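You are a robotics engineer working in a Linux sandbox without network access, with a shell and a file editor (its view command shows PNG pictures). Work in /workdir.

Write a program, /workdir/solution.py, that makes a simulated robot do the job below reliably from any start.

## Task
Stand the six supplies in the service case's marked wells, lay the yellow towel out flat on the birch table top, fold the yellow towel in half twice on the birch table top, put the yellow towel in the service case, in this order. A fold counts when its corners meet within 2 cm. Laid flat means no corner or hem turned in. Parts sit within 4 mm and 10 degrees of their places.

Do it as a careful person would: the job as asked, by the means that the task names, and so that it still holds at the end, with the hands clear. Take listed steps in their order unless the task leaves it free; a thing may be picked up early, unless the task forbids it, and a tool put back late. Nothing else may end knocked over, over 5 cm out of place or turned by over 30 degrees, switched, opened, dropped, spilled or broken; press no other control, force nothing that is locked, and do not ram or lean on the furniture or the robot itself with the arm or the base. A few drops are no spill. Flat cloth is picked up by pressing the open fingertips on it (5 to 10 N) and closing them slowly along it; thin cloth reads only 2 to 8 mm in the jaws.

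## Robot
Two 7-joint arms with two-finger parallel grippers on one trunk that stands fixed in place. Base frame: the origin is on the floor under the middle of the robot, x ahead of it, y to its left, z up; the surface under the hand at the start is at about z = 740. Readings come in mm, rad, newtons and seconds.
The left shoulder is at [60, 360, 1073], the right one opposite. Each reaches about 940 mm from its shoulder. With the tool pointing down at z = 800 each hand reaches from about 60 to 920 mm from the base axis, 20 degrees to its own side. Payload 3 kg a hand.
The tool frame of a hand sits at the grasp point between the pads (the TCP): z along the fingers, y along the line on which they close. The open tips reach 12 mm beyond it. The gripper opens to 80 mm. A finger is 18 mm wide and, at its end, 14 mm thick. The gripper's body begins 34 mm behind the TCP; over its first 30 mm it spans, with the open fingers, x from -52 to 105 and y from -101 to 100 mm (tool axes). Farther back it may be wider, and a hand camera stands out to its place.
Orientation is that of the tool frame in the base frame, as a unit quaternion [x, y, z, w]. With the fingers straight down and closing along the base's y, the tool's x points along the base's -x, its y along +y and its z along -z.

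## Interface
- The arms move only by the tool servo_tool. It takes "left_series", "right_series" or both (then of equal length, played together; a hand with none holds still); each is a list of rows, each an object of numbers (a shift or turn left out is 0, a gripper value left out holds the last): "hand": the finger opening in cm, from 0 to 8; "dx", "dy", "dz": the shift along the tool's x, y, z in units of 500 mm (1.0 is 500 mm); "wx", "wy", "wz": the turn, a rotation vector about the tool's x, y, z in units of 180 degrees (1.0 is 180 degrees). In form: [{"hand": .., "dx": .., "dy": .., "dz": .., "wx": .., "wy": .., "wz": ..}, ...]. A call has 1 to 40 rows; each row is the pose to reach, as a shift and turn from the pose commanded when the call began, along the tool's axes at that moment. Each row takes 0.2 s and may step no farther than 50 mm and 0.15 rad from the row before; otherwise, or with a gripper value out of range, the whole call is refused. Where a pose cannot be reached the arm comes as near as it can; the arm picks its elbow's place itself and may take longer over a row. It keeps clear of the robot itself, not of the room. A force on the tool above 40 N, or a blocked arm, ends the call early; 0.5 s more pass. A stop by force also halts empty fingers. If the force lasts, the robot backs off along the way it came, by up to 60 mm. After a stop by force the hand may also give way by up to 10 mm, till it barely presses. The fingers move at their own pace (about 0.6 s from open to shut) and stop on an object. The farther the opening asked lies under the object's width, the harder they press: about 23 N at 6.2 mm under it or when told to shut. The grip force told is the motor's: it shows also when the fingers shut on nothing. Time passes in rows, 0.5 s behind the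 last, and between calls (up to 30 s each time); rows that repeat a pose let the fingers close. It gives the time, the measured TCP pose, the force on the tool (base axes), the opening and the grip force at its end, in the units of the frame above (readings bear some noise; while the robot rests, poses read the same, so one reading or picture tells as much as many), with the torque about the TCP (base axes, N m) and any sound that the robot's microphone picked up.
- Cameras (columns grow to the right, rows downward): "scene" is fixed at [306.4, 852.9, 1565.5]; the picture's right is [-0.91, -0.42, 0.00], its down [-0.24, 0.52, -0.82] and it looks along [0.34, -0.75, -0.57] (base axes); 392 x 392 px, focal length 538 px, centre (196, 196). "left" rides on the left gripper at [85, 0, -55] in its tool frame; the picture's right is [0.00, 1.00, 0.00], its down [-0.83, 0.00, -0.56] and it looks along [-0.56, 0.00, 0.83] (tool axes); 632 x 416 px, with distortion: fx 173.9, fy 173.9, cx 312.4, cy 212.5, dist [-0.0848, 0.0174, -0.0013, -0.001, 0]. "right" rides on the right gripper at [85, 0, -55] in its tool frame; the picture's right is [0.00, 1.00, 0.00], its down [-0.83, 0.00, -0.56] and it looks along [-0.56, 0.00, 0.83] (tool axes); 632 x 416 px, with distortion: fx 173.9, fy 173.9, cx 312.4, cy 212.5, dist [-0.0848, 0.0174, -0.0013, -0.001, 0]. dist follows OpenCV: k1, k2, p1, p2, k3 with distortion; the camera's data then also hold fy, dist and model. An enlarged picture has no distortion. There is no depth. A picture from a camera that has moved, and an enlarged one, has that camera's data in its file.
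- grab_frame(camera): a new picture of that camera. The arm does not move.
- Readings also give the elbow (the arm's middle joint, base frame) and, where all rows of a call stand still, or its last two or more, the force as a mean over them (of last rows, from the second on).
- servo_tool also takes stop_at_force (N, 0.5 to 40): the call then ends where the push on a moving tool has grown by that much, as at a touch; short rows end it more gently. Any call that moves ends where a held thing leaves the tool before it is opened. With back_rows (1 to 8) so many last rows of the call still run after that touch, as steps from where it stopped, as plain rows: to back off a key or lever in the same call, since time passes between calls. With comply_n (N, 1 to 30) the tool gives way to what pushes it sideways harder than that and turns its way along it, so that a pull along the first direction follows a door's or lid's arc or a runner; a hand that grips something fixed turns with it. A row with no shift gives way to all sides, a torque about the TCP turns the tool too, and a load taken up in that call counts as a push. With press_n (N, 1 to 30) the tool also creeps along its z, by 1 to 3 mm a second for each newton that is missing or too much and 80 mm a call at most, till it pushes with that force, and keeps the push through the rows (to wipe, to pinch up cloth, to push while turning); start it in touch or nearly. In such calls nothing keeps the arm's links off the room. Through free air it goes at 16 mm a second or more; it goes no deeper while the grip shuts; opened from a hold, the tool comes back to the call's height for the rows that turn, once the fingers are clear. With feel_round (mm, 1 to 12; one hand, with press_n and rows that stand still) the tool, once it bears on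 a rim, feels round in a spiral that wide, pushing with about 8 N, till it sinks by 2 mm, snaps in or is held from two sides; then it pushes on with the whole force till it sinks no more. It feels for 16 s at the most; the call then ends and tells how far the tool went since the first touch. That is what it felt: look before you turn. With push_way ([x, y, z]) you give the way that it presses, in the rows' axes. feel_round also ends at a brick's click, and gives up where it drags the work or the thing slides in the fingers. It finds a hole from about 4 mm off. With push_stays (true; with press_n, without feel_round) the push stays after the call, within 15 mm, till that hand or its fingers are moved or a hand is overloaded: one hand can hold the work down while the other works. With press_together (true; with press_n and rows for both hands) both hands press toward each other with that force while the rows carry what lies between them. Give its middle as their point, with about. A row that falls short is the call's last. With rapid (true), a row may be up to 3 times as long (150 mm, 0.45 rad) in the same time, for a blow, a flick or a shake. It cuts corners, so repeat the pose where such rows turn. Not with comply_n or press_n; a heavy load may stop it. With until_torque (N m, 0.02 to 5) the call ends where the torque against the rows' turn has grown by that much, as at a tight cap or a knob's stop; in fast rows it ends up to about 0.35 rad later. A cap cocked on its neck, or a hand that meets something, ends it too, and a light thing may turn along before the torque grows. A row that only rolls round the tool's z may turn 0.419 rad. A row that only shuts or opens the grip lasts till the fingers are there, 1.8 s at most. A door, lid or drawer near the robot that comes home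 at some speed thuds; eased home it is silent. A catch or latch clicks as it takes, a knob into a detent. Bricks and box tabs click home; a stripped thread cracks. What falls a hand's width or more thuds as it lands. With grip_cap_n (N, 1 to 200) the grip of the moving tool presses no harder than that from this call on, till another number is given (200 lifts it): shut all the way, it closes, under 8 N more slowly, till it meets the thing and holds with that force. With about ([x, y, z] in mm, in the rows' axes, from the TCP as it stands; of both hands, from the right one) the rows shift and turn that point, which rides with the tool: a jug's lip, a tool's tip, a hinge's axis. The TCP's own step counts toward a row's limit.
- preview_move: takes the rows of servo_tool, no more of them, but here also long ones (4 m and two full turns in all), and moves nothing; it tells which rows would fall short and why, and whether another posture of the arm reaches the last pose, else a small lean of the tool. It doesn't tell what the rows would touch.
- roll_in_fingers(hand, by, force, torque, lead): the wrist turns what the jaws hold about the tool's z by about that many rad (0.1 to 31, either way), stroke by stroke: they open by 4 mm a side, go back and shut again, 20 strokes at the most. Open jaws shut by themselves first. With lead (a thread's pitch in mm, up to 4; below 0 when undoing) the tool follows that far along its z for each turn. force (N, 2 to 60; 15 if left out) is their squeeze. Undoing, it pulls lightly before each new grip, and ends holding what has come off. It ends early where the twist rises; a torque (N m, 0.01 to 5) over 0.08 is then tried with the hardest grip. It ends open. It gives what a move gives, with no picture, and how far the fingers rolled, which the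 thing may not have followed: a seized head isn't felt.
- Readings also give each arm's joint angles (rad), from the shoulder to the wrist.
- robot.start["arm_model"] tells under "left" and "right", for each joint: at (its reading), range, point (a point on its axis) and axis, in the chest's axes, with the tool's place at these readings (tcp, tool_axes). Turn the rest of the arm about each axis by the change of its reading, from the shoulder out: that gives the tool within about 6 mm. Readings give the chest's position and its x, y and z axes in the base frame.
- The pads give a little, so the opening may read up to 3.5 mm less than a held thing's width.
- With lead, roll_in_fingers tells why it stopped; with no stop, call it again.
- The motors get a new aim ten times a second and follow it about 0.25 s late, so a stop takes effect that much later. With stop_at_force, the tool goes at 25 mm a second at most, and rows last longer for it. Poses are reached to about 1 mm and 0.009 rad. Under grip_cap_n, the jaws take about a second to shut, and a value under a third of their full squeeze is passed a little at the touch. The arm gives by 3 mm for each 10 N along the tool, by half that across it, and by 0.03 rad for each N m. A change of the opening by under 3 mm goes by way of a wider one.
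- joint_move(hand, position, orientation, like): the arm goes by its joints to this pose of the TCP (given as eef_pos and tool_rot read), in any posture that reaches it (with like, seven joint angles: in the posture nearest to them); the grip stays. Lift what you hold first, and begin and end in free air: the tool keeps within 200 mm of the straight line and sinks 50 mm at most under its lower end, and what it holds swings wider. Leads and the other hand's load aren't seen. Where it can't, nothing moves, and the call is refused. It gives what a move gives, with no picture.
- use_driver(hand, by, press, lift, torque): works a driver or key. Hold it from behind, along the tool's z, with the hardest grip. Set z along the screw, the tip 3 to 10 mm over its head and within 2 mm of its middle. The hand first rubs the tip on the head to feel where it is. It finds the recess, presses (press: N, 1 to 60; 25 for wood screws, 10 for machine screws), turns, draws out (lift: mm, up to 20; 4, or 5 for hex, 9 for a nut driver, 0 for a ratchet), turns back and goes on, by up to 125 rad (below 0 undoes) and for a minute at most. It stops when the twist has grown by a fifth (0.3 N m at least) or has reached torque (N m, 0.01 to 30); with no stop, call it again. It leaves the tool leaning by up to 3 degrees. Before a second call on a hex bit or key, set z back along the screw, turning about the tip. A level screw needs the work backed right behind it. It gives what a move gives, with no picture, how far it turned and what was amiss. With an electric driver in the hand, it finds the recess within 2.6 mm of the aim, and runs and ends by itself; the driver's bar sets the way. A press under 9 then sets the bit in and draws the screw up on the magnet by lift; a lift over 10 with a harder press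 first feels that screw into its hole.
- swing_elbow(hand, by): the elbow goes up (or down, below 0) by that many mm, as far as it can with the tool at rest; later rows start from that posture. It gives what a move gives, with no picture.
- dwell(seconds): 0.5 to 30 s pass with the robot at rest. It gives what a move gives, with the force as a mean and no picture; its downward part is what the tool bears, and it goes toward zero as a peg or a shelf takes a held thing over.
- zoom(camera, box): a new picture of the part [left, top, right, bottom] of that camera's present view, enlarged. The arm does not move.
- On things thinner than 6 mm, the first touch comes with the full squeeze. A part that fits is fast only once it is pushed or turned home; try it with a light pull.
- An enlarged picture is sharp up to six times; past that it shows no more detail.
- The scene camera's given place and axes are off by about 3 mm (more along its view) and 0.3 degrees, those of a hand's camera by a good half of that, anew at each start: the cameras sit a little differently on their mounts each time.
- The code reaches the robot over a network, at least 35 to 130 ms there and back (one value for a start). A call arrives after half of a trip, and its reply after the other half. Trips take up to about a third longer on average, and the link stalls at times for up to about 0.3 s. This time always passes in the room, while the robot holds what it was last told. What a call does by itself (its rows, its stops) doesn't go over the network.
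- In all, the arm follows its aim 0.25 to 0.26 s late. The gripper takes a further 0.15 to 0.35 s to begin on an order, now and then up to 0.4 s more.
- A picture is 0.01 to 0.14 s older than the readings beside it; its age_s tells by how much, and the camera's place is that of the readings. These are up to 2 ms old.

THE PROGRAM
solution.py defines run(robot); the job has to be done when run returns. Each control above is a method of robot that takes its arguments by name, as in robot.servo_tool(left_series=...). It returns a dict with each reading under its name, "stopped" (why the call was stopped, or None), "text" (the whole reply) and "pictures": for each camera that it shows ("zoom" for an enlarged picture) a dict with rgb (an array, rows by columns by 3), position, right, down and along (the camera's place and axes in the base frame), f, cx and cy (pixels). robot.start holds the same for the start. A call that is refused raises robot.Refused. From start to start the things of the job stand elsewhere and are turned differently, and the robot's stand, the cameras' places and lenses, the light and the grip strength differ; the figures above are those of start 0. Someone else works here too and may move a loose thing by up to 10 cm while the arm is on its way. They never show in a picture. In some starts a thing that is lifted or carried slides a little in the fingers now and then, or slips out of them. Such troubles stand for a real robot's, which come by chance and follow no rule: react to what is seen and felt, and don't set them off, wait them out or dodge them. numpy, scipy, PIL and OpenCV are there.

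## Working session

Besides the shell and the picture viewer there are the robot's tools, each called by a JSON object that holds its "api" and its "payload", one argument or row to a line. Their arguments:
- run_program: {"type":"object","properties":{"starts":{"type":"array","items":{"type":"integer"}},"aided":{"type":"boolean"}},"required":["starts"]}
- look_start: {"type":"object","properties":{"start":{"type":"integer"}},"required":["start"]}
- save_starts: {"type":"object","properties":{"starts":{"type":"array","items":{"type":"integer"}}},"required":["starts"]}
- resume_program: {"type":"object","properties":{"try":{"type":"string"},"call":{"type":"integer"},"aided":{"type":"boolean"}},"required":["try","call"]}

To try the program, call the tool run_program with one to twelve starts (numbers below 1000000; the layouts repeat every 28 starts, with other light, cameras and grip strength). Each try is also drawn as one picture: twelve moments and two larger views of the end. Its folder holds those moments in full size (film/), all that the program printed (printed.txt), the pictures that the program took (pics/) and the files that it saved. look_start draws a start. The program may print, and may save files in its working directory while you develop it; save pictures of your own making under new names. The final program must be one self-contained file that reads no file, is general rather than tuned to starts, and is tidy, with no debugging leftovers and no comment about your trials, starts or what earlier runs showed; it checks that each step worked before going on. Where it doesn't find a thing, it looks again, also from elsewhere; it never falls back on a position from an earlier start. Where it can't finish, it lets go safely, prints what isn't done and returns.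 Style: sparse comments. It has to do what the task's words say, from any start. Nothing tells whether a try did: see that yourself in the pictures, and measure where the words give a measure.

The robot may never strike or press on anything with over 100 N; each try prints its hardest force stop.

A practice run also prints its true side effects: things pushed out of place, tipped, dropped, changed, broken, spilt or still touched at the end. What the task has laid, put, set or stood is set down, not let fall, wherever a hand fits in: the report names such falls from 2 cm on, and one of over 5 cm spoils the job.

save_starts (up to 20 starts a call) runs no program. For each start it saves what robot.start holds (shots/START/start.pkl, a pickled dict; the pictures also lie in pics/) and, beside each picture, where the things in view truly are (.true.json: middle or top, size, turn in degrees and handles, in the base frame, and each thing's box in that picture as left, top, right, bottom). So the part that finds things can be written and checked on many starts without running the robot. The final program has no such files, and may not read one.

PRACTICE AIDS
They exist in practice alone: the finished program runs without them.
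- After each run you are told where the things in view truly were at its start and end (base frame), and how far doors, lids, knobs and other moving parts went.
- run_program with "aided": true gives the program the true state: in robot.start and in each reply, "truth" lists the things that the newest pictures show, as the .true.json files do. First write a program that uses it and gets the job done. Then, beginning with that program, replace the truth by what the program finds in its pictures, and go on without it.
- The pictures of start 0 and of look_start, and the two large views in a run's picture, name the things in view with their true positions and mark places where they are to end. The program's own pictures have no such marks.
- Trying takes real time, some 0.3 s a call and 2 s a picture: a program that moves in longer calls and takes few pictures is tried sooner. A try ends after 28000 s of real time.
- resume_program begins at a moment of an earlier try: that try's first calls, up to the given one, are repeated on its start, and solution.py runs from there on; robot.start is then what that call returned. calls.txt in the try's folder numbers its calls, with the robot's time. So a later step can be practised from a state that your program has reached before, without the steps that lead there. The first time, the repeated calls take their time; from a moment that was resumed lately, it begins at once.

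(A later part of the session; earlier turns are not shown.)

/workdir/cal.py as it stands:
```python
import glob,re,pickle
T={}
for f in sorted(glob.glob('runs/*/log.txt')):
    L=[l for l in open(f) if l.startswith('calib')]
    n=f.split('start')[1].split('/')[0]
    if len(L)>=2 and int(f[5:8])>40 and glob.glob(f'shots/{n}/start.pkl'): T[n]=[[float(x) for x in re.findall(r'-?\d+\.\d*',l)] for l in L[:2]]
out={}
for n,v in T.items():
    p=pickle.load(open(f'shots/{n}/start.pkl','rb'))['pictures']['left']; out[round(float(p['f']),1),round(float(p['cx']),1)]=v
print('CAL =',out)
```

```bash
cd /workdir && cat src/e_outline.py src/f_towel.py
```

```text
TOWEL = 313.0
Hold = namedtuple("Hold", "tip inward worth")


class Outline:
    """The rim of the largest yellow patch as it lies on the table: counter-clockwise, a point each millimetre."""

    def __init__(self, view, z=TABLE + 2):
        yellow = np.uint8(view.tint[..., 1] - view.tint[..., 0] > 0.55)
        rims = cv2.findContours(yellow, cv2.RETR_EXTERNAL, cv2.CHAIN_APPROX_NONE)[0]
        pixels = max(rims, key=cv2.contourArea, default=np.zeros((1, 1, 2)))[:, 0]
        self.whole = pixels.min() > 0 and (pixels.max(0) + 1 < yellow.shape[::-1]).all()
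        rim = view.on_plane(ndimage.gaussian_filter1d(np.float32(pixels), 0.8, 0, mode="wrap"), z)[:, :2]
        run = np.cumsum(norm(rim - np.roll(rim, 1, 0)))
        self.points = np.column_stack([np.interp(np.arange(max(run[-1], 1)), run, c) for c in rim.T])
        self.area = cv2.contourArea(np.float32(self.points))
        self.middle = (self.points.min(0) + self.points.max(0)) / 2
        self.radius = abs(self.points - self.middle).max()

    def bend(self, span):
        """The rim's turn at each point in degrees, between chords of that length."""
        p = self.points @ [1, 1j]
        return np.degrees(np.angle((np.roll(p, -span) - p) * np.conj(p - np.roll(p, span))))

    def corners(self):
        """Points that jut out; a true corner is sharp and keeps its right angle, where a fold is rounded."""
        fine, middle, wide = (self.bend(span) for span in (4, 12, 35))
        peaks = np.flatnonzero((middle > 20) & (middle == ndimage.maximum_filter1d(middle, 25, mode="wrap")))
        sharp = ndimage.maximum_filter1d(fine, 5, mode="wrap")
        worth = ramp(sharp, 25, 65) * ramp(abs(middle - 90), 50, 15) * ramp(abs(wide - 92), 60, 18)
        along = unit(np.roll(self.points, -35, 0) - np.roll(self.points, 35, 0))
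        return [Hold(self.points[k], vec(-along[k, 1], along[k, 0]), worth[k]) for k in peaks]

    def farthest(self, outward):
        reach = self.points @ outward
        return Hold(self.points[reach > reach.max() - 1.5].mean(0) + 0.7 * outward, -outward, 1.0)

    def point(self, outward):
        """The corner that juts out farthest this way."""
        tip = self.farthest(outward).tip
        return Hold(tip, unit(self.points[norm(self.points - tip) < 55].mean(0) - tip), 1.0)

    def hem(self, tip, way):
        """The rim's direction from a corner, on the side that leads most nearly this way."""
        rim = np.roll(self.points, -norm(self.points - tip).argmin(), 0)
        along = max(unit(rim[[55, -55]] - rim[[8, -8]]), key=lambda chord: chord @ way)
        return along if along @ way > 0.8 else way

    def polygon(self):
        """Indices of the three or four rim points that span the most area, counter-clockwise."""
        marks = np.unique((self.points @ toward(np.arange(0, 360, 15))).argmax(0))
        best = np.array(max(itertools.combinations(marks, min(4, len(marks))),
                            key=lambda four: cv2.contourArea(np.float32(self.points[list(four)]))))
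        sides = unit(np.roll(self.points[best], -1, 0) - self.points[best])
        return best[(sides * np.roll(sides, 1, 0)).sum(1) < 0.85]

    def vertices(self):
        """The polygon's points; their worth tells how well the rim there shows a flat, square corner."""
        marks, near, wide = self.polygon(), ndimage.maximum_filter1d(self.bend(12), 7, mode="wrap"), self.bend(35)
        tips = self.points[marks]
        inward = unit(unit(np.roll(tips, 1, 0) - tips) + unit(np.roll(tips, -1, 0) - tips))
        worth = 1 - np.maximum(abs(near[marks] - 86) / 44, abs(wide[marks] - 88) / 32)
        return [Hold(*parts) for parts in zip(tips, inward, worth)]

    def dents(self):
        """Where a side falls back from the line between its corners."""
        marks = self.polygon()
        for first, last in zip(marks, np.roll(marks, -1)):
            side = np.roll(self.points, -first, 0)[:(last - first) % len(self.points)]
            inward = toward(heading(side[-1] - side[0]) + 90)
            depth = (side - side[0]) @ inward
            if depth.max() > 15:
                yield Hold(side[depth.argmax()], inward, 0.0)

    def side(self, outward):
        """The middle of the side that faces this way."""
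        tips = self.points[self.polygon()]
        along = max(unit(np.roll(tips, -1, 0) - tips), key=lambda a: vec(a[1], -a[0]) @ outward)
        inward = vec(-along[1], along[0])
        band = self.points[self.points @ inward < (self.points @ inward).min() + 35]
        run = band @ along
        half = (run.min() + run.max()) / 2
        return Hold(half * along + (band[abs(run - half) < 30] @ inward).mean() * inward, inward, np.ptp(run))


CLOTH = TABLE + TIP + 1.7
BAY_LEANS = (-4, 26)
Pinch = namedtuple("Pinch", "place axes opening swing")


def bar(centre, z, half, turn=0.0, tilt=0.0, gap=None, yaws=(90, 90), leans=(0, 0)):
    """Both hands on a line that is turned from the y axis; yaws and leans point their fingers toward each other."""
    swing = Rot.from_rotvec(-np.radians(tilt) * vec(toward(turn + 90), 0)).as_matrix()
    return {h: (vec(centre + SIDE[h] * half * toward(turn + 90), z), swing @ ori(turn - SIDE[h] * yaw, lean), gap)
            for h, yaw, lean in zip(HANDS, yaws, leans)}


class Towel:
    def __init__(self, rig, eyes, case, obstacles):
        self.rig, self.eyes, self.case, self.obstacles = rig, eyes, case, obstacles
        self.edge, y = case(-375, 0)[0], case(0, -338)[1]
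        self.zone = vec(max(492 - 45 * ramp(-y, 290, 390), self.edge + 185), y)
        self.where = case(-30, -330)
        self.swing = dict.fromkeys(HANDS, 0)
        self.tail = toward(125)
        self.tried = []
        self.dice = np.random.default_rng(0)

    def overview(self):
        for spot in [self.where, self.zone] + [self.case(p) for p in ((-230, -100), (0, -60), (120, -330), (-230, 200))]:
            for _ in range(3):
                hand = "left" if spot[1] > 100 else "right"
                eye = vec(max(spot[0], 380), spot[1], TABLE + 400)
                outline = Outline(self.eyes.look_from(hand, eye, 0, vec(spot, TABLE), 280))
                if outline.area < 6000:
                    break
                moved, spot = norm(outline.middle - spot), outline.middle
                if outline.whole and moved + outline.radius < 220:
                    self.where = spot
                    outline = Outline(self.eyes.look(hand, vec(spot, TABLE), outline.radius + 15))
                    note(self.rig, outline)
                    return outline
        raise Failed("the towel was not found")

    def both(self, *poses, **options):
        self.rig.path({h: [pose[h] for pose in poses] for h in HANDS}, **options)
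        return all(norm(self.rig.at(h) - poses[-1][h][0]) < 12 for h in HANDS)

    def grips(self, hand):
        return 0.7 < self.rig.gap(hand) < 25

    def holds(self):
        return all(self.grips(h) for h in HANDS)

    def span(self):
        left, right = self.rig.aim["left"][0], self.rig.aim["right"][0]
        return (left + right)[:2] / 2, norm(left - right) / 2, wrap(heading(left - right) - 90)

    def press(self, hands, force, gap=None, hold=0):
        down = (-UP @ self.rig.aim[hands[0]][1]).tolist()
        options = {"push_way": down} if len(hands) == 1 and down[2] < 0.99 else {}
        return self.rig.go({h: (None, None, gap) for h in hands}, hold=hold, press_n=force, **options)

    def touch(self, hands, force, gap=None):
        return any(not self.press(hands, force, gap, hold=4) for _ in range(3))

    def descend(self, hand, p, r, opening):
        self.rig.path({hand: [(None, None, opening), (p + 50 * UP, r, opening), (p + 7 * UP, r, opening)]}, step=25)
        return norm(self.rig.at(hand) - p - 7 * UP) < 8

    def pinch(self, hands, opening, force):
        for _ in range(3):
            if self.touch(hands, force, opening) and not self.press(hands, force, 0):
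                for h in hands: log(' pinch', h, force, angles(self.rig.aim[h][1]).round(), self.rig.at(h).round(), self.rig.gap(h))
                return all(self.grips(h) for h in hands)
        return False

    def fits(self, hand, p, r, gap):
        return (p[0] > self.edge + 35 and in_reach(hand, p, r) and in_reach(hand, p + 110 * UP, r)
                and clearance(p, r, gap, self.obstacles) > 4)

    def hover(self, hand, p, r, gap):
        """Goes to a pose over the towel, staying low if the hand is there already."""
        low = self.case.local(self.rig.at(hand))[1] < -150
        self.rig.travel(hand, p, r, gap, height=CLOTH + (100 if low or stretch(hand, vec(p[:2], CRUISE), r) > 707 else 200))

    def corner_pose(self, hand, hold):
        """Where and how a hand can pinch behind a corner, and how far it is swung from the corner's line; or None."""
        options = itertools.product((36, 46, 58), (0, 22, -22, 45, -45), (0, 10, -10, 19, -20, -30))
        for depth, swing, lean in sorted(options, key=lambda o: 4 * o[0] + abs(o[1]) + abs(o[2])):
            line = heading(hold.inward)
            p = vec(hold.tip + depth * hold.inward - 17 * np.sin(np.radians(2 * swing)) * toward(line + 90), CLOTH + abs(lean) / 9)
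            if self.fits(hand, p, ori(line + swing, lean), 56):
                return Pinch(p, ori(line + swing, lean), 56, swing)
        return None

    def hem_pose(self, hand, hold, along, outline):
        """At a square corner, a pinch whose ridge runs along the hem leaves the towel its full width."""
        across = toward(heading(along) + 90)
        across = across * np.sign(across @ hold.inward)
        run, depth = ((outline.points - hold.tip) @ np.c_[along, across]).T
        rim = [run[abs(depth - d) < 4].min(initial=99) for d in (10, 39, 68)]
        for lean in (0, 10, 19, -12, -24) if max(rim) < 32 else ():
            p = vec(hold.tip + 39 * across + max(rim[0] + 14, rim[1] + 12, rim[2] + 4) * along, CLOTH + abs(lean) / 9)
            if self.fits(hand, p, ori(heading(along), lean), 48):
                return Pinch(p, ori(heading(along), lean), 48, None)
        return None

    def take(self, hand, hold, outline, along=None, lightest=6):
        """Looks at a corner again from close by and pinches it."""
        def plan():
            return (along is not None and self.hem_pose(hand, hold, outline.hem(hold.tip, along), outline)
                    or self.corner_pose(hand, hold))

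        pose = plan()
        for force in (lightest, 8, 10) if pose else ():
            self.hover(hand, pose.place + 110 * UP, pose.axes, 80)
            outline = Outline(self.eyes.look(hand, vec(hold.tip, TABLE), 125))
            outline.points = outline.points[norm(outline.points - hold.tip) < 95]
            if len(outline.points) < 60:
                break
            hold = outline.farthest(-hold.inward)
            log('  seen', hold.tip.round(), off(self.rig, hold.tip))
            pose = plan() if force < 10 else self.corner_pose(hand, hold)
            if not pose or not self.descend(hand, *pose[:3]):
                break
            self.swing[hand] = pose.swing
            if self.pinch([hand], pose.opening, force):
                return True
        return False

    def release(self, opening):
        """Opens the hands, but only low over the table."""
        rig = self.rig
        aloft = [h for h in HANDS if self.grips(h) and rig.at(h)[2] > CLOTH + 45]
        if aloft:
            inward = vec(self.case(-235, 0)[0] - np.mean([rig.at(h)[0] for h in aloft]), 0, 0)
            spots = {h: rig.aim[h][0] + inward for h in aloft}
            rig.path({h: [(p, ori(angles(rig.aim[h][1])[0], 7), None), (vec(p[:2], CLOTH + 20), None, None)]
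                      for h, p in spots.items()}, step=20)
        low = [h for h in HANDS if rig.at(h)[2] < CLOTH + 100]
        if low:
            rig.go({h: (None, None, max(opening, rig.gap(h))) for h in low}, hold=1)
            rig.go({h: (rig.aim[h][0] + 50 * UP, None, None) for h in low}, step=20)

    def draw_out(self, outline):
        """One hand hangs the towel out by a corner and trails it; the other takes its far end and is returned."""
        rig, x = self.rig, self.edge + 170
        options = [(c.worth + (c.tip @ self.tail + norm(c.tip - outline.points.mean(0))) / 55 + self.dice.normal(0, 0.15), (hand, c))
                   for hand in HANDS for c in outline.corners() if self.corner_pose(hand, c)]
        if not options:
            raise Failed("the towel lies out of reach")
        first, hold = first_choice(options)[1]
        second, side = OTHER[first], SIDE[first]
        rig.park(second)
        if not self.take(first, hold, outline, None, 4):
            self.tail = toward(heading(self.tail) + 110)
            return None
        r = ori(self.swing[first] / 2 - 80 * side, 15)
        rig.move(first, vec(rig.at(first)[:2], CLOTH + 110), step=20)
        rig.path({first: rig.arc(first, vec(x, -190 * side, CLOTH + 420), r, height=0)}, step=25, hold=5)
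        rig.move(first, vec(x, 240 * side, CLOTH + 15), r, step=25)
        eye, spot = vec(x, -190 * side, TABLE + 380), vec(x, -110 * side, TABLE)
        outline = Outline(self.eyes.look_from(second, eye, 0, spot, 200, alone=False))
        note(rig, outline)
        self.where, self.tail = vec(x, 80 * side), vec(0, -side)
        hold = outline.point(self.tail)
        ready = self.grips(first) and outline.area > 3000 and hold.tip[1] * side < -40
        return second if ready and self.take(second, hold, outline, toward(heading(hold.inward) + 42 * side)) else None

    def take_heap(self, outline):
        """Held by opposite corners, the towel is trailed as a triangle; one hand then changes over to its tip."""
        rig, keeper = self.rig, self.draw_out(outline)
        if not keeper:
            return None
        free = OTHER[keeper]
        side = SIDE[free]
        yaws = [125 if self.swing[h] is None else 90 for h in HANDS]
        half = self.tauten(vec(self.edge + 150, 55 * side), 125, 200, yaws)
        if not self.holds():
            return None
        course = [(-32, 260, -35), (-32, 90, -30), (75, 70, -20), (205, 25, 0)]
        poses = [bar(vec(self.edge + x, 55 * side), CLOTH + z, half - 10, 0, tilt, yaws=yaws) for x, z, tilt in course]
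        if not (self.both(poses[0], step=20, hold=4) and self.both(*poses[1:], step=18)):
            return None
        rig.move(free, gap=62, hold=1)
        rig.shift(free, 70 * UP, step=20)
        eye, spot = vec(self.edge + 70, 200 * side, TABLE + 330), vec(self.edge + 110, 40 * side, TABLE)
        self.where, self.tail = vec(self.edge + 170, 55 * side), np.zeros(2)
        for last in (False, True):
            outline = Outline(self.eyes.look_from(free, eye, -45 * side, spot, 180, alone=False))
            note(rig, outline)
            hold = outline.point(unit([-1, -0.25 * side]))
            overhang = self.edge + 22 - hold.tip[0]
            if last or overhang < 0:
                break
            rig.shift(keeper, vec(0, -side * min(40 + 1.8 * overhang, 150), 0), step=15)
        ready = self.grips(keeper) and outline.area > 3000
        return -1 if ready and self.take(free, hold, outline, unit(rig.at(keeper)[:2] - hold.tip), 5) else None

    def best_hem(self, outline):
        """The side that is most like a whole hem, and not one that has just been tried."""
        corners, options = outline.vertices(), []
        for a, b in zip(corners, corners[1:] + corners[:1]):
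            length, along = norm(a.tip - b.tip), unit(b.tip - a.tip)
            worth = np.clip([a.worth, b.worth], 0, 0.7).sum() - max(abs(length - TOWEL) - 8, 0) / 40
            for way, holds in ((-1, {"left": a, "right": b}), (1, {"left": b, "right": a})):
                turn = wrap(heading(holds["left"].tip - holds["right"].tip) - 90)
                if -108 < turn < 38 and 215 < length < 340 and all(self.corner_pose(h, holds[h]) for h in HANDS):
                    bonus = 0.5 * (way > 0 if worth > 1.1 else turn < -55) - sum(along @ t > 0.8 for t in self.tried)
                    options.append((worth + bonus + self.dice.normal(0, 0.05), (holds, way, turn, along)))
        log('  options', [(round(float(o[0]), 1), o[1][1], round(o[1][2])) for o in options])
        return first_choice(options)

    def take_hem(self, outline, holds, way, turn, along):
        log(' hem', way, round(turn), round(norm(holds['left'].tip - holds['right'].tip)))
        first, second = HANDS if turn > 15 else HANDS[::-1]
        self.tried.append(along)
        self.rig.park(second)
        if not self.take(first, holds[first], outline, toward(turn - 90 * SIDE[first])):
            return None
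        p, r = self.rig.aim[first]
        if angles(r)[1] < -5:
            for slack in (0, 20, 40, 60):
                pose = p + vec(slack * toward(turn - 90 * SIDE[first]), 8), ori(angles(r)[0])
                if in_reach(first, *pose) and clearance(*pose, 0, self.obstacles) > 3:
                    self.rig.move(first, *pose, step=12)
                    break
        return way if self.take(second, holds[second], outline, toward(turn - 90 * SIDE[second])) else None

    def tauten(self, home, least, most, yaws=(90, 90)):
        """Lifts the towel to hang over home and draws the hands apart till it pulls; gives half their distance."""
        centre, half, turn = self.span()
        half = np.clip(half - 15, least, most - 28)
        self.rig.go({h: (vec(self.rig.at(h)[:2], CLOTH + 85), None, None) for h in HANDS}, step=20)
        self.both(*[bar(centre + t * (home - centre), CLOTH + 85 + 235 * t ** 1.3, half, (1 - t) * turn, yaws=yaws)
                    for t in (0.3, 0.6, 1)], step=30, hold=3)
        self.both(bar(home, CLOTH + 320, most, yaws=yaws), step=1.5, stop_at_force=3)
        log(' taut', round(2 * self.span()[1]), self.rig.gap('left'), self.rig.gap('right'), list(self.swing.values())); rel(self.rig)
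        return max(self.span()[1] - 2, least)

    def lay(self, way):
        """Trails the towel by a taut hem, toward the robot (-1) or in over the table's edge (1)."""
        rig, (middle, y) = self.rig, self.zone
        half = self.tauten(vec(430, max(y, -300)), 108, 158)
        if not self.holds():
            return
        gathered = [h for h in HANDS if self.swing[h] is not None]
        yaws = [90 + ramp(half, 95, 125) * np.clip(40 * way - SIDE[h] * self.swing[h], -55, 55) if h in gathered else 90
                for h in HANDS]

        def pose(x, z, tilt, aside=0, lean=6 * ramp(-y * way, 300, 380)):
            return bar(vec(x, y + aside + 0.7 * max(146 - half, 0)), CLOTH + z, half, 0, tilt, yaws=yaws, leans=(lean, 0))

        def reached(limit, *rest):
            return next((x for x in np.linspace(limit, 450, 50) if all(in_reach(h, *p[:2]) for h, p in pose(x, *rest).items())), 450)

        end = reached(middle + 117 * way, 50, -7 * way)
        if way < 0:
            lean, drop = 22 * ramp(-y, 150, 330), 290 if gathered else 262
            start = reached(self.edge + 540, drop, 35, -20, lean)
            course = [(start - 30, 310, 35, -20, lean), (start, drop, 35, -20, lean), (start - 100, drop - 40, 30, -20, lean)]
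        else:
            start, aside = self.edge - 28, max(-340 - y, 0)
            course = [(start, 320, -35, aside), (start, 190, -35, aside), (start + 70, 180, -30), (start + 160, 170, -25)]
        if (self.both(pose(*course[0]), step=20, hold=4)
                and self.both(*[pose(*c) for c in course[1:]], pose(end - 38 * way, 42, 22 * way), step=16, hold=2)
                and self.both(pose(end - 48 * way, 14, 20 * way), pose(end - 52 * way, 6, -7 * way), step=6)):
            self.land(way, pose(end, 0, 0))
            self.where, self.tail, self.tried = vec(end - 117 * way, y), np.zeros(2), [vec(0, way)]

    def land(self, way, level):
        """The leading fingers open with the strip beyond the ridge and pull out the slack; then all four iron the ridge."""
        rig = self.rig
        self.touch(HANDS, 5)
        self.touch(HANDS, 5, 52)
        for _ in range(3):
            if not rig.go({h: (vec(p[:2] + [0, 5 * SIDE[h]], rig.aim[h][0][2]), None, None) for h, (p, _, _) in level.items()},
                          step=6, press_n=3):
                break
        rig.go({h: (vec(rig.aim[h][0][:2], CLOTH + 1), level[h][1], None) for h in HANDS}, turn=0.04)
        self.touch(HANDS, 5)
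        self.touch(HANDS, 5, 76)

    def smooth(self, tip, inward):
        """One fingertip pins the cloth while the other sweeps outward from it, which turns out a curled corner or hem."""
        rig, pin = self.rig, tip + 70 * inward
        for span, lean, hand, flip in itertools.product((80, 68, 56), (0, -15, 15, -28), HANDS[::-1], (1, -1)):
            r = ori(heading(inward) - 90 * flip, lean, -1.2 * flip)
            stroke = [(vec(pin - (gap / 2 + 7) * inward, CLOTH + abs(lean) / 9), r, gap) for gap in range(8, span + 1, 6)]
            if all(self.fits(hand, *pose) for pose in (stroke[0], stroke[-1])):
                rig.park(OTHER[hand])
                self.hover(hand, stroke[0][0] + 25 * UP, r, 8)
                rig.move(hand, stroke[0][0] + 3 * UP, r, step=12)
                self.press([hand], 5, hold=3)
                sunk = (rig.aim[hand][0] - stroke[0][0])[2]
                rig.play({hand: [(p + (sunk + 0.008 * gap) * UP, r, gap) for p, r, gap in stroke + stroke[-1:] * 2]})
                log('  smooth', hand, lean, span, off(rig, tip), round(sunk, 1), rig.force(hand), rig.last[hand + '_moment'])
                rig.shift(hand, 30 * UP, step=15)
                return

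    def curls(self, outline):
        """Corners that stand up from the table: they seem to move when seen from elsewhere."""
        eye = vec(outline.middle + [0, 220], TABLE + 400)
        tips = np.array([c.tip for c in Outline(self.eyes.look_from("right", eye, 0, vec(outline.middle, TABLE), 200)).vertices()])
        log('  curls', [(off(self.rig, c.tip), round(norm(tips - c.tip).min(), 1)) for c in outline.vertices()])
        return [c for c in outline.vertices() if norm(tips - c.tip).min() > 6]

    def spread(self):
        smoothed = 0
        for turn in range(ROUNDS):
            outline = self.overview()
            share, corners = outline.area / TOWEL ** 2, outline.vertices()
            faults = [c for c in corners if c.worth < 0.5] + list(outline.dents())
            shortest = min(norm(a.tip - b.tip) for a, b in zip(corners, corners[1:] + corners[:1]))
            log('  worth', [(off(self.rig, c.tip), round(float(c.worth), 1)) for c in corners], len(faults), round(shortest))
            strokes = (faults or self.curls(outline)) if share > 0.92 and smoothed < 2 - bool(faults) else []
            if strokes:
                for tip, inward, _ in strokes:
                    self.smooth(tip, inward)
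                smoothed += 1
                continue
            if not faults and share > 0.97 - 0.001 * turn and shortest > 300 - 0.5 * turn:
                return outline
            smoothed = 0
            worth, hem = self.best_hem(outline)
            hopeful = hem and share > 0.52 and worth > (-0.6 if share > 0.7 else 0.6)
            way = self.take_hem(outline, *hem) if hopeful else self.take_heap(outline)
            if way:
                self.lay(way)
            self.release(62)
        self.overview()
```

```bash
cd /workdir && cat src/g_fold.py src/dbg.py src/cal.py src/e10.py src/e11.py; cat tq.sh sl.sh zl.sh; nproc
```

```text
class Folder(Towel):
    def straddle(self, poses):
        """Brings the open hands down to their poses, one after the other."""
        for hand in HANDS[::-1]:
            p, r, gap = poses[hand]
            if norm(self.rig.at(hand) - p) > 70:
                self.hover(hand, p + 60 * UP + 25 * r[:, 0], r, gap)
                self.rig.move(hand, p + 45 * UP, r, gap)
            self.rig.move(hand, p, r, gap, step=20)
        return all(norm(self.rig.at(h) - poses[h][0]) < 5 for h in HANDS)

    def comb(self, end, lean):
        """Lifts the ridge and draws the hanging halves in over the table's edge, so that their hems trail."""
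        centre, half, turn = self.span()
        y, leans = min(self.case(0, 10)[1], 0), (lean, lean)

        def pose(x, z, tilt=0):
            return bar(vec(self.edge + x, y), CLOTH + z, half, 0, tilt, leans=leans)

        log(' grip', [self.rig.gap(h) for h in HANDS]); rel(self.rig)
        self.where = vec(self.edge + end - 55, y)
        return (self.holds() and self.both(bar(centre, CLOTH + 190, half, turn, leans=leans), step=20)
                and self.both(bar(vec(self.edge + 150, centre[1]), CLOTH + 190, half, leans=leans), pose(150, 190),
                              pose(-36, 180, -28), step=25, hold=5)
                and not rel(self.rig, ' hang')
                and self.both(pose(-36, 76, -28), pose(74, 36, -15), pose(end, 6), step=12) and self.holds()
                and not rel(self.rig, ' land'))

    def halve(self, outline):
        """Pinches up both ends of the middle line and lets the halves hang from it."""
        rig, sides = self.rig, {h: outline.side(vec(0, SIDE[h])) for h in HANDS}
        if not self.straddle({h: (vec(s.tip + 16 * s.inward, CLOTH + 6), ori(heading(s.inward)), 48) for h, s in sides.items()}):
            return False
        for force in (6, 7, 9):
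            empty = [h for h in HANDS if not self.grips(h)]
            if empty and all(self.descend(h, vec(rig.aim[h][0][:2], CLOTH), rig.aim[h][1], 48) for h in empty if force > 6):
                self.pinch(empty, 48, force)
        if not self.comb(195, 0):
            return False
        return self.both(*[{h: (rig.aim[h][0] + by, None, 30) for h in HANDS}
                           for by in ((0, 0, 0), (0, 0, 0), (42, 0, 3), (42, 0, 60))], step=10)

    def quarter(self, outline):
        """Pinches up the spine, where the layers are one, and nips the ridge along to the hems."""
        rig, spine, hems = self.rig, outline.side(vec(1, 0)).tip, outline.side(vec(-1, 0)).tip
        line, width = heading(spine - hems), norm(spine - hems)
        r = ori(line)
        nips = [vec(spine - inset * toward(line), CLOTH + 2.5) for inset in np.linspace(9, width - 12, 6)]
        rig.park("left")
        self.hover("right", nips[0] + 50 * UP, r, 48)
        if not any(self.descend("right", nips[0], r, 48) and self.pinch(["right"], 48, force) for force in (6, 8)):
            return False
        rig.path({"right": [(p, r, gap) for a, b in zip(nips, nips[1:])
                            for p, gap in [(a + 3 * UP, 44)] * 2 + [(b + 3 * UP, 44)] + [(b, 44)] * 2 + [(b, 10)] * 4]}, step=15)
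        middle = (spine + hems) / 2 + 2 * toward(line)
        if not self.straddle(bar(middle, CLOTH + 3, max(width / 2 - 10, 66), line - 90, gap=40, leans=(7, 7))):
            return False
        rig.go({h: (None, None, 0) for h in HANDS})
        return self.comb(170, 7)

    def take_folded(self, outline, height):
        """The far fingers push the last fold upright; both hands nip it, then slide down to a full hold in turn."""
        rig, spine = self.rig, outline.side(vec(1, 0))

        def roll(inset, z, tilt, gap, leans=(9, 13)):
            inset, z = vec(inset, z) + gap / 2 * toward(tilt) + TIP * toward(tilt + 90)
            return bar(spine.tip + inset * spine.inward, TABLE + z, 66, heading(-spine.inward), -tilt, gap, leans=leans)

        push = [(5, 4.5, 8), (9, 14, 10), (14, 25, 15), (22, height - 4, 20), (30, height, 20)]
        if not (self.straddle(roll(-6, 4.5, 8, 80)) and self.both(*[roll(*point, 80) for point in push], step=4)):
            return False
        self.both(*[roll(34, height, 20, gap) for gap in range(75, -1, -5)], step=4, hold=3)
        log(' nip', [rig.gap(h) for h in HANDS]); rel(rig); closeup(rig)
        if not (self.holds() and self.both(roll(46, height + 4, 0, 0), step=4)):
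            return False
        for hand in HANDS[::-1]:
            steps = [(height + 4, 24, (9, 13))] * 3 + [(22, 24, BAY_LEANS)] + [(22, 4, BAY_LEANS)] * 3
            rig.path({hand: [roll(48 - gap / 2, z, 0, gap, leans)[hand] for z, gap, leans in steps]}, step=4)
            rig.move(hand, gap=0)
        log(' grip', [rig.gap(h) for h in HANDS]); rel(rig); closeup(rig)
        return self.holds()

    def trail_in(self):
        """Draws the folded towel in over the case's far wall till it lies in the bay."""
        centre, half, turn = self.span()

        def pose(x, z, tilt):
            return bar(self.case(x, -48), FLOOR + z, half, self.case.yaw, tilt, yaws=(80, 90), leans=BAY_LEANS)

        self.where = self.case(0, -43)
        return (self.both(bar(centre, CLOTH + 215, half, turn, leans=BAY_LEANS), step=20)
                and self.both(pose(-200, 222, 10), pose(135, 222, 30), step=20, hold=5)
                and not rel(self.rig, ' hang')
                and self.both(pose(135, 167, 30), pose(90, 132, 30), pose(20, 80, 25), pose(-41, 42, 15), pose(-63, 25, 10), step=12)
                and not rel(self.rig, ' land')
                and self.holds())



import time, pickle
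_log = open('log.txt', 'w')
def log(*a): print(*a, file=_log, flush=True)
def thing(rep, name):
    for t in rep.get('truth', []):
        if t['name'] == name: return t
def brief(g, h):
    r = g.last
    return f"t={r['time_s']} p={r[h+'_eef_pos']} F={g.force(h)} gap={r[h+'_finger_gap']} gf={r[h+'_grasp_force']} {(r['stopped'] or '')[:90]}"
def tws(g):
    t = thing(g.last, 'yellow towel')
    return t and f"own={[[int(a) for a in k] for k in t['own_corners']]} open={t['lies_open']} top={t['top_z']} " + str({k: v for k, v in t.items() if k not in ('name', 'centre', 'corners', 'own_corners', 'lies_open', 'top_z')} or '')
def own(g): return np.array(thing(g.last, 'yellow towel')['own_corners'])
class Spy:
    def __init__(s, robot):
        s._r = robot; s.start = robot.start; s.Refused = robot.Refused; s.n = 0; s.zooms = 0; s.all = {t['name']: t for t in robot.start.get('truth') or [] if 'centre' in t}; s.truth = robot.start.get('truth')
    def true(s, sup):
        return s.all.get({'air duster': 'air duster can', 'screen cleaner': 'screen cleaner bottle', 'swab tube': 'foam swab tube', 'thermal paste': 'thermal paste jar', 'fan oil': 'fan oil bottle', 'solder tube': 'solder coil tube'}[sup.name])
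    def err(s, sup, p):
        t = s.true(sup)
        return None if t is None or p is None else (p[:2] - t['centre'][:2]).round(1).tolist()
    def __getattr__(s, name):
        f = getattr(s._r, name)
        def call(**kw):
            try: rep = f(**kw)
            except s._r.Refused as e:
                log('   REFUSED', name, e); raise
            s.n += 1; s.zooms += name == 'zoom'
            s.truth = rep.get('truth') or s.truth
            for t in rep.get('truth') or []:
                if 'centre' in t: s.all[t['name']] = t
            if name not in ('zoom', 'grab_frame', 'preview_move'):
                extra = [l for l in rep['text'].split('\n') if l and not l.startswith(('left_', 'right_', 'chest', 'time_s', 'left joints', 'right joints', 'stops so far'))]
                if extra: log(f'   [{s.n}]', ' | '.join(extra)[:330])
            return rep
        return call
def proj(c, P):
    Q = (np.atleast_2d(P) - c['position']) @ np.array([c['right'], c['down'], c['along']]).T
    x, y = Q[:, 0] / Q[:, 2], Q[:, 1] / Q[:, 2]
    return np.c_[x * c['f'] + c['cx'], y * c['f'] + c['cy']]
def peek(g, h, P, yaw=0, pitch=0, dist=170, half=45):
    R = ori(yaw, pitch)
    p = vec(P) - dist * R @ [-0.563, 0, 0.826] - R @ [85, 0, -55]
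    g.move(h, p, R, 80)
    g.robot.zoom(camera=h, box=[int(312 - 1.5 * half), 212 - half, int(312 + 1.5 * half), 212 + half])
def inhand(g, h, s):
    t = g.robot.true(s); p, r = g.pose(h); d = vec(t['centre']) - p; y = angles(r)[0]
    log('    inhand', round(d[:2] @ toward(y), 1), round(d[:2] @ toward(y + 90), 1), round(d[2], 1), 'tilt', t['tilt'], 'gap', g.gap(h))
def towel_truth(g): return g.robot.all['yellow towel']
def own(g): return np.array(towel_truth(g)['own_corners'])
def off(g, p):
    d = norm(own(g)[:, :2] - p[:2]); return f'c{d.argmin()}:{d.min():.0f}'
def tws(g):
    t = towel_truth(g)
    return f"own={[[int(a) for a in k] for k in t['own_corners']]} open={t['lies_open']} top={t['top_z']} ".replace(', ', ',') + str({k: v for k, v in t.items() if k not in ('name', 'centre', 'corners', 'own_corners', 'lies_open', 'top_z', 'box')} or '')
_notes = []
def note(g, o):
    _notes.append((g.robot.zooms, o.points, towel_truth(g))); pickle.dump(_notes, open('notes.pkl', 'wb'))
    log(f'view[{g.robot.n}] t={g.last["time_s"]} area={o.area / TOWEL ** 2:.3f}', tws(g))
def begin(robot):
    robot = Spy(robot)
    g = Rig(robot); e = Eyes(g)
    g.path({h: g.arc(h, vec(350, 200 * SIDE[h], 850), ori(0, -10), 80) + [(vec(350, 200 * SIDE[h], 850), None, None)] for h in HANDS})
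    for h in HANDS: e.calibrate(h)
    return robot, g, e
def case_truth(robot):
    t = [t for t in robot.start['truth'] if t['name'] == 'service case']
    return next((u['centre'] for u in t if 'centre' in u), None) or vec(t[0]['top'])[:2] + [0, 43]
def guarded(f, *a):
    import traceback
    try: return f(*a)
    except Exception: log(traceback.format_exc()[-500:])
def rel(g, tag=''):
    l, r = g.at('left'), g.at('right'); m = (l + r) / 2; u = unit(vec((l - r)[:2], 0)); K = own(g)
    Q = (K - m) @ np.array([np.cross(u, UP), u, UP]).T
    log('   rel' + tag, str(Q.round().astype(int).tolist()).replace(' ', ''), pairs(g))
def pairs(g):
    K = own(g); return 'pairs=' + str([int(round(norm(K[a] - K[b]))) for a, b in ((0, 1), (2, 3), (1, 2), (0, 3), (0, 2), (1, 3))]).replace(' ', '')
def resume(robot):
    robot = Spy(robot); pics = {}
    for c in ('left', 'right', 'scene'):
        rep = robot.grab_frame(camera=c); pics.update(rep['pictures'])
    robot.start = dict(robot.dwell(seconds=0.5), pictures=pics, truth=rep['truth'])
    g = Rig(robot); e = Eyes(g)
    key = round(pics['left']['f'], 1), round(pics['left']['cx'], 1)
    if key in CAL:
        for h, v in zip(HANDS, CAL[key]): e.offset[h], e.cast[h] = vec(v[:3]), vec(v[3:])
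    else: log('no calibration', key)
    return robot, g, e, Frame(case_truth(robot), 0)
def closeup(g, hands=('right',)):
    for h in hands: g.robot.zoom(camera=h, box=[212, 195, 412, 330])
CAL = {(173.9, 312.4): [[0.43, 1.54, 0.32, -0.02, -0.04], [-1.45, 0.34, 1.69, 0.07, 0.0]]}
def run(robot):
    robot = Spy(robot)
    g = Rig(robot); e = Eyes(g)
    g.path({h: g.arc(h, vec(350, 200 * SIDE[h], 850), ori(0, -10), 80) + [(vec(350, 200 * SIDE[h], 850), None, None)] for h in HANDS})
    for h in HANDS: e.calibrate(h)
    Supplies(g, e).stow()
ROUNDS = 7
def run(robot):
    robot, g, e = begin(robot)
    case = Frame(case_truth(robot), 0)
    T = Folder(g, e, case, bench_points(case))
    def go():
        o = T.spread()
        if not o: return
        log('halve', T.halve(o)); T.release(30); o = T.overview(); log(pairs(g))
        log('quarter', T.quarter(o)); T.release(24); o = T.overview(); log(pairs(g))
    guarded(go)
cd /workdir; C=${C:-6} X='seen\|worth\|rel' W=120 sh tl.sh | sed 's/ own=.*//; s/hand out of reach, approached as far as the arm can//; s/ (the readings.*//; s/pinch \(.\)[a-z]* \([0-9.]*\) .*\] /\1\2:/; s/view//; s/ t=[0-9.]* area=/ /; s/None/H/g; s/options//; s/stopped in row.*limit at/F/; s/row [0-9]* (row [0-9]*: the arm would//' | tr '\n' ' ' | sed 's/== runs\//\n\n/g; s/  */ /g'
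# compact supplies log
for d in "$@"; do echo; echo "== $d"; grep -v "mark\|see .* False\|calib\|changed by as much as was asked;" $d/log.txt | cut -c1-${W:-130} | awk '{k=($1=="inhand"||$1=="hover"||$1=="ring"||$1=="shut"||$1=="down"); printf "%s%s", (k?" |":"\n"), ($1=="inhand"? $2" "$3" "$4" t"$6 : $1=="shut"? "": $1=="down"? "dn "$2$3$4$5$6 : $0)}'; done
# log of the last run + montage of its last $1 zoom pictures
cd /workdir; date; d=runs/$(ls runs | tail -1); grep -v "calib\|changed by as much" $d/log.txt | sed 's/hand out of reach, approached as far as the arm can//' | cut -c1-${W:-170}
[ -n "$1" ] && python3 mont.py v/a.png ${2:-3} ${3:-400} ${4:-264} $(ls $d/pics/*_zoom.png | tail -$1)
2
```

```bash
cd /workdir && W=150 sh sl.sh runs/041_start0 runs/041_start7 runs/041_start3 | cut -c1-520
```

```text
== runs/041_start0

case (array([670.9,  90.6]), np.float64(0.03)) 5
  see air duster find_standing 0.63 ([1.3, 0.5], np.float64(740.0), array([0., 0., 1.]))
  see screen cleaner find_standing 0.83 ([0.5, -0.1], np.float64(740.0), array([0., 0., 1.]))
  see swab tube find_standing 0.88 ([1.2, 1.3], np.float64(740.0), array([0., 0., 1.]))
  see fan oil find_standing 0.84 ([0.1, 0.3], np.float64(740.0), array([0., 0., 1.]))
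  see solder tube find_standing 0.84 ([0.7, 0.5], np.float64(740.0), array([0., 0., 1.]))
  see thermal paste find_standing 0.49 ([1.9, -1.2], np.float64(740.0), array([0., 0., 1.]))
  see thermal paste find_fallen 0.61 ([6.7, -3.5], np.float64(744.0), array([-0.33,  0.14,  0.93]))
air duster left [ 0.  0. 90.] [-40.   8.  -0.] [-40.   8.  -0.] [735. 209. 747.] | hover 0.83 [0.8, -0.1] | |-1.5 -0.4 -41.8 t0 | ring 0.6 [0.4 0.2] [0.3 0.8] |-0.7 -0.2 -42.0 t0 |dn None0.0t=61.1p=[735.4,208.5,
screen cleaner right [ 0.  0. 78.] [40. 24. -0.] [60. 24. -0.] [673. 211. 747.] | hover 0.87 [-0.1, -1.2] | |-0.6 0.1 -36.6 t1 | ring 0.99 [-0.4 -2.2] [-0.1 -1.4] |-0.2 0.3 -36.3 t1 |dn None-0.9t=96.4p=[673.1,208.8,
swab tube left [ 0.  0. 73.] [-10.   8.   0.] [70.  8.  0.] [735. 165. 747.] | hover 0.91 [1.1, 0.6] | |-1.3 -0.4 -30.7 t1 | ring 0.99 [0.2 1.1] [ 0.1 -0.3] |-1.1 -0.4 -30.0 t1 |dn None19.8t=134.1p=[735.3,165.9, |dn {'press_n':5}19.7t=135.7p=[735.8,
   [84] the left tool went since the first touch: [-1.9, -0.4, -3.8] |dn {'press_n':7,'feel_round':4}15.9
case (array([671.9,  90.3]), np.float64(0.32)) 5
  see swab tube find_standing 0.87 ([0.6, 1.1], np.float64(740.0), array([0., 0., 1.]))
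  see fan oil find_standing 0.31 ([-0.3, -0.3], np.float64(740.0), array([0., 0., 1.]))
  see fan oil find_fallen 0.34 ([-24.8, 389.0], np.float64(775.0), array([-0.78, -0.57, -0.25]))
  see solder tube find_standing 0.88 ([0.5, -0.4], np.float64(740.0), array([0., 0., 1.]))
  see fan oil find_standing 0.84 ([-0.0, 0.2], np.float64(740.0), array([0., 0., 1.]))
  see thermal paste find_standing 0.46 ([1.9, -1.1], np.float64(740.0), array([0., 0., 1.]))
  see thermal paste find_fallen 0.61 ([6.0, -3.2], np.float64(748.0), array([-0.34,  0.13,  0.93]))
swab tube left [ 0.  0. 73.] [-40.   8.  -0.] [70.  8.  0.] [735. 167. 747.] | hover 0.9 [1.4, 0.8] | |-0.3 -1.5 -29.4 t2 | ring 0.99 [-0.4 -0.9] [ 0.1 -0.2] |-0.6 -1.2 -30.0 t2 |dn None-0.7t=225.8p=[734.4,166.3,
thermal paste right [ 0.  0. 42.] [50. -0.  0.] [70. -0.  0.] [613. 167. 747.] | hover 0.75 [0.7, -0.6] | |-0.3 -0.4 -19.4 t0 | ring 0.73 [-0.2 -0.7] [-0.1 -1.6] |0.4 0.0 -19.7 t0 |dn None0.2t=259.7p=[613.2,166.2,
fan oil right [ 0.  0. 62.] [30. 24.  0.] [80. 24. -0.] [613. 209. 747.] | hover 0.83 [-0.3, -1.1] | |0.0 0.1 -30.1 t1 | ring 0.98 [0.4 0. ] [ 0.  -1.6] |0.3 0.7 -29.5 t1 |dn None0.5t=289.9p=[612.9,209.7,
solder tube left [ 0.  0. 60.] [160. -34.   0.] [-100.  -34.    0.] [673. 165. 747.] | hover 0.59 [0.1, 0.4] | |-1.1 0.3 -24.5 t1 | ring 0.84 [0.6 1.7] [0.9 0.4] |-0.4 0.0 -24.8 t1 |dn None20.2t=330.7p=[674.1,166.4, |dn {'press_n':5}14.4t=332.3p=[673.7,
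   [195] the left tool went since the first touch: [-1.6, 3.0, -1.5] |dn {'press_n':7,'feel_round':4}-1.2
case (array([670.7,  90. ]), np.float64(1.03)) 6
== runs/041_start7

case (array([620.4, -60.3]), np.float64(-0.14)) 5
  see air duster find_standing 0.77 ([-0.1, -0.7], np.float64(740.0), array([0., 0., 1.]))
  see swab tube find_standing 0.87 ([-0.2, -0.5], np.float64(740.0), array([0., 0., 1.]))
  see thermal paste find_standing 0.66 ([1.8, 1.1], np.float64(740.0), array([0., 0., 1.]))
  see fan oil find_standing 0.87 ([-0.3, -0.6], np.float64(740.0), array([0., 0., 1.]))
  see solder tube find_standing 0.85 ([0.7, 0.1], np.float64(740.0), array([0., 0., 1.]))
  see screen cleaner find_standing 0.83 ([0.5, 0.9], np.float64(740.0), array([0., 0., 1.]))
air duster right [ 0.  0. 90.] [50.  8.  0.] [60.  8.  0.] [685.  58. 747.] | hover 0.77 [0.6, 0.2] | |-0.6 0.5 -41.2 t0 | ring 0.99 [0.8 0.2] [ 0.5 -0.3] |-0.6 -0.2 -41.0 t0 |dn None-0.3t=55.5p=[686.0,57.4,
screen cleaner right [ 0.  0. 78.] [30. -0.  0.] [70. -0.  0.] [624.  60. 747.] | hover 0.83 [0.4, 0.8] | |-0.5 -0.5 -37.8 t0 | ring 0.99 [ 0.  -0.2] [ 0.5 -0.3] |0.2 -0.3 -37.5 t0 |dn None19.3t=82.7p=[624.1,60.9, |dn {'press_n':5}11.4t=84.2p=[623.6,
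swab tube right [ 0.  0. 73.] [30. 16.  0.] [80. 16. -0.] [685.  16. 747.] | hover 0.92 [0.8, 0.5] | |-0.7 -0.3 -28.9 t1 | ring 0.99 [0.2 0.2] [ 0.6 -0.3] |-1.3 0.1 -29.3 t1 |dn None18.4t=110.5p=[685.5,15.1, |dn {'press_n':5}18.3t=112.1p=[685.7,
   [82] the right tool went since the first touch: [-2.2, -1.5, -1.3] |dn {'press_n':7,'feel_round':4}17.3
case (array([621.1, -60. ]), np.float64(-0.26)) 5
  see swab tube find_standing 0.88 ([-0.4, 0.2], np.float64(740.0), array([0., 0., 1.]))
  see thermal paste find_standing 0.66 ([1.6, 0.8], np.float64(740.0), array([0., 0., 1.]))
  see fan oil find_standing 0.87 ([-0.4, -0.3], np.float64(740.0), array([0., 0., 1.]))
  see solder tube find_standing 0.85 ([0.4, -0.1], np.float64(740.0), array([0., 0., 1.]))
swab tube right [ 0.  0. 73.] [30.  8.  0.] [70.  8.  0.] [685.  16. 747.] | hover 0.91 [0.5, 1.1] | |-0.9 -0.3 -30.5 t0 | ring 0.99 [0. 0.] [ 0.5 -0.3] |-1.0 0.4 -31.2 t1 |dn None19.2t=189.1p=[684.9,15.5, |dn {'press_n':5}9.5t=190.7p=[684.7,
thermal paste left [ 0.  0. 42.] [150. -16.   0.] [-90. -16.   0.] [563.  18. 747.] | hover 0.46 [-1.1, 0.7] | |-1.0 -0.2 -18.8 t0 | ring 0.99 [-0.9 -0.6] [-0.4 -0.4] |-0.5 0.1 -19.0 t0 |dn None0.2t=232.8p=[562.7,16.4,
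fan oil right [ 0.  0. 62.] [40. -0.  0.] [70. -0.  0.] [563.  60. 747.] | hover 0.83 [1.1, 1.1] | |-0.2 -0.4 -29.8 t1 | ring 0.99 [0.6 0. ] [ 0.4 -0.4] |-0.6 -0.4 -29.2 t1 |dn None0.2t=268.5p=[562.8,60.2,
solder tube left [ 0.  0. 60.] [-40.  24.   0.] [70. 24.  0.] [623.  16. 747.] | hover 0.9 [0.6, -0.6] | |-0.6 -0.1 -24.0 t0 | ring 0.98 [-0.6  0.7] [-0.4  0.1] |-0.8 -0.4 -23.6 t1 |dn None0.1t=308.3p=[623.3,16.8,
case (array([622.6, -60.5]), np.float64(0.24)) 6
== runs/041_start3

case (array([621.9, 189.9]), np.float64(0.34)) 5
  see air duster find_standing 0.6 ([1.1, 0.0], np.float64(740.0), array([0., 0., 1.]))
  see screen cleaner find_standing 0.69 ([1.8, -0.8], np.float64(740.0), array([0., 0., 1.]))
  see swab tube find_standing 0.83 ([-0.4, 0.4], np.float64(740.0), array([0., 0., 1.]))
  see thermal paste find_standing 0.6 ([2.2, -1.4], np.float64(740.0), array([0., 0., 1.]))
  see solder tube find_standing 0.77 ([1.7, 0.7], np.float64(740.0), array([0., 0., 1.]))
  see fan oil find_standing 0.71 ([1.4, -0.2], np.float64(740.0), array([0., 0., 1.]))
air duster left [ 0.  0. 90.] [-40.  -0.   0.] [-30.  -0.   0.] [685. 309. 747.] | hover 0.83 [1.1, -0.3] | |-1.0 -0.2 -41.0 t0 | ring 0.59 [-0.2  0. ] [0.  0.3] |-0.3 -1.0 -40.7 t1 |dn None-0.6t=42.5p=[685.1,309.3,
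screen cleaner left [ 0.  0. 78.] [-30.  24.   0.] [-40.  24.   0.] [623. 310. 747.] | hover 0.89 [0.5, 0.1] | |-0.5 0.4 -37.6 t0 | ring 0.98 [0.2 0.2] [0.2 0.1] |-0.8 -0.6 -37.5 t0 |dn None0.2t=73.7p=[622.8,310.7,
swab tube left [ 0.  0. 73.] [-30.  -0.   0.] [-70.  -0.   0.] [685. 267. 747.] | hover 0.88 [-0.1, -0.1] | |-0.6 0.4 -29.4 t0 | ring 0.75 [ 0.  -0.9] [ 0.5 -0.4] |-0.8 -0.0 -29.7 t0 |dn None-0.5t=100.6p=[684.8,265.7,
thermal paste left [ 0.  0. 42.] [-50.  -0.   0.] [-20.  -0.   0.] [563. 267. 747.] | hover 0.72 [1.1, -0.5] | |-0.7 0.1 -18.9 t0
   [89] stopped in row 10 (left hand): the held thing left the tool; the commanded pose is now the measured one
case (array([622.5, 190.5]), np.float64(0.5)) 5
case (array([622.2, 190.8]), np.float64(0.87)) 5
case (array([622.7, 190.2]), np.float64(0.34)) 5
  see thermal paste find_fallen 0.65 ([1.4, 0.5], np.float64(763.0), array([-0.97, -0.25, -0.07]))
  see fan oil find_standing 0.73 ([3.4, -1.1], np.float64(740.0), array([0., 0., 1.]))
  see solder tube find_standing 0.47 ([3.9, 1.3], np.float64(740.0), array([0., 0., 1.]))
  see solder tube find_fallen 0.54 ([2.1, 1.3], np.float64(741.0), array([-0.04, -0.  ,  1.  ]))
  see solder tube find_standing 0.79 ([1.9, 0.6], np.float64(740.0), array([0., 0., 1.]))
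fan oil left [ 0.  0. 62.] [-60.   8.   0.] [-40.   8.  -0.] [564. 310. 747.] | hover 0.82 [1.0, 0.2] | |0.3 0.7 -29.2 t0 | ring 0.94 [-0.8  0.2] [0.2 0.1] |0.1 -0.0 -29.6 t0 |dn None18.8t=171.8p=[563.3,310.5, |dn {'press_n':5}9.6t=173.4p=[563.5,
solder tube left [ 0.  0. 60.] [-60.  -8.   0.] [-110.   -8.    0.] [623. 267. 747.] | hover 0.86 [1.4, 0.2] | |-0.1 0.2 -23.8 t1 | ring 0.99 [ 0.2 -0.9] [ 0.7 -0.5] |-0.4 0.1 -26.1 t1 |dn None1.9t=208.0p=[624.0,265.8,
case (array([623. , 190.4]), np.float64(0.63)) 5
```

```bash
cd /workdir && for d in runs/041_* runs/040_* runs/039_*; do grep -B2 -A2 "down None [12][0-9]\." $d/log.txt | grep -v "^--" | cut -c1-120 | sed 's/t=[0-9.]* //'; done | head -70
```

```text
    inhand -1.1 -0.4 -30.0 tilt 1 gap 20.2
   [82] stopped in row 10 (left hand): the force on the tool changed by as much as was asked; the commanded pose now lie
 down None 19.8 p=[735.3, 165.9, 839.8] F=[0.6 0.5 0.9] gap=20.2 gf=22.6 stopped in row 10 (left h
 down {'press_n': 5} 19.7 p=[735.8, 165.9, 839.7] F=[-1.05  0.8   4.81] gap=20.2 gf=23.0 
   [84] the left tool went since the first touch: [-1.9, -0.4, -3.8]
    inhand -0.4 0.0 -24.8 tilt 1 gap 17.1
   [193] stopped in row 10 (left hand): the force on the tool changed by as much as was asked; the commanded pose now li
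 down None 20.2 p=[674.1, 166.4, 827.2] F=[-1.5 -0.7  0.1] gap=17.1 gf=23.2 stopped in row 10 (lef
 down {'press_n': 5} 14.4 p=[673.7, 166.6, 821.4] F=[-2.23 -0.05  1.12] gap=17.1 gf=23.5 
   [195] the left tool went since the first touch: [-1.6, 3.0, -1.5]
    inhand 0.1 -0.0 -29.6 tilt 0 gap 13.5
   [127] stopped in row 10 (left hand): the force on the tool changed by as much as was asked; the commanded pose now li
 down None 18.8 p=[563.3, 310.5, 828.3] F=[ 0.3 -0.3 -0.5] gap=13.5 gf=35.0 stopped in row 10 (lef
 down {'press_n': 5} 9.6 p=[563.5, 309.8, 819.1] F=[-0.94  0.15  0.11] gap=13.5 gf=34.7 
solder tube left [ 0.  0. 60.] [-60.  -8.   0.] [-110.   -8.    0.] [623. 267. 747.]
    inhand 0.2 -0.3 -37.5 tilt 0 gap 16.8
   [57] stopped in row 10 (right hand): the force on the tool changed by as much as was asked; the commanded pose now li
 down None 19.3 p=[624.1, 60.9, 844.8] F=[-1.6  0.   0.5] gap=16.8 gf=31.0 stopped in row 10 (right
 down {'press_n': 5} 11.4 p=[623.6, 60.7, 836.9] F=[-0.58  0.16 -0.24] gap=16.8 gf=31.1 
swab tube right [ 0.  0. 73.] [30. 16.  0.] [80. 16. -0.] [685.  16. 747.]
    inhand -1.3 0.1 -29.3 tilt 1 gap 19.9
   [80] stopped in row 10 (right hand): the force on the tool changed by as much as was asked; the commanded pose now li
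 down None 18.4 p=[685.5, 15.1, 838.4] F=[ 0.5 -0.3  0.5] gap=19.9 gf=31.4 stopped in row 10 (righ
 down {'press_n': 5} 18.3 p=[685.7, 15.2, 838.3] F=[-1.17 -0.32  5.08] gap=19.9 gf=31.3 
   [82] the right tool went since the first touch: [-2.2, -1.5, -1.3]
    inhand -1.0 0.4 -31.2 tilt 1 gap 20.0
   [118] stopped in row 10 (right hand): the force on the tool changed by as much as was asked; the commanded pose now l
 down None 19.2 p=[684.9, 15.5, 839.2] F=[-0.2 -0.1  0.2] gap=20.0 gf=31.8 stopped in row 10 (righ
 down {'press_n': 5} 9.5 p=[684.7, 15.4, 829.5] F=[0.17 0.73 0.39] gap=20.0 gf=31.3 
thermal paste left [ 0.  0. 42.] [150. -16.   0.] [-90. -16.   0.] [563.  18. 747.]
```

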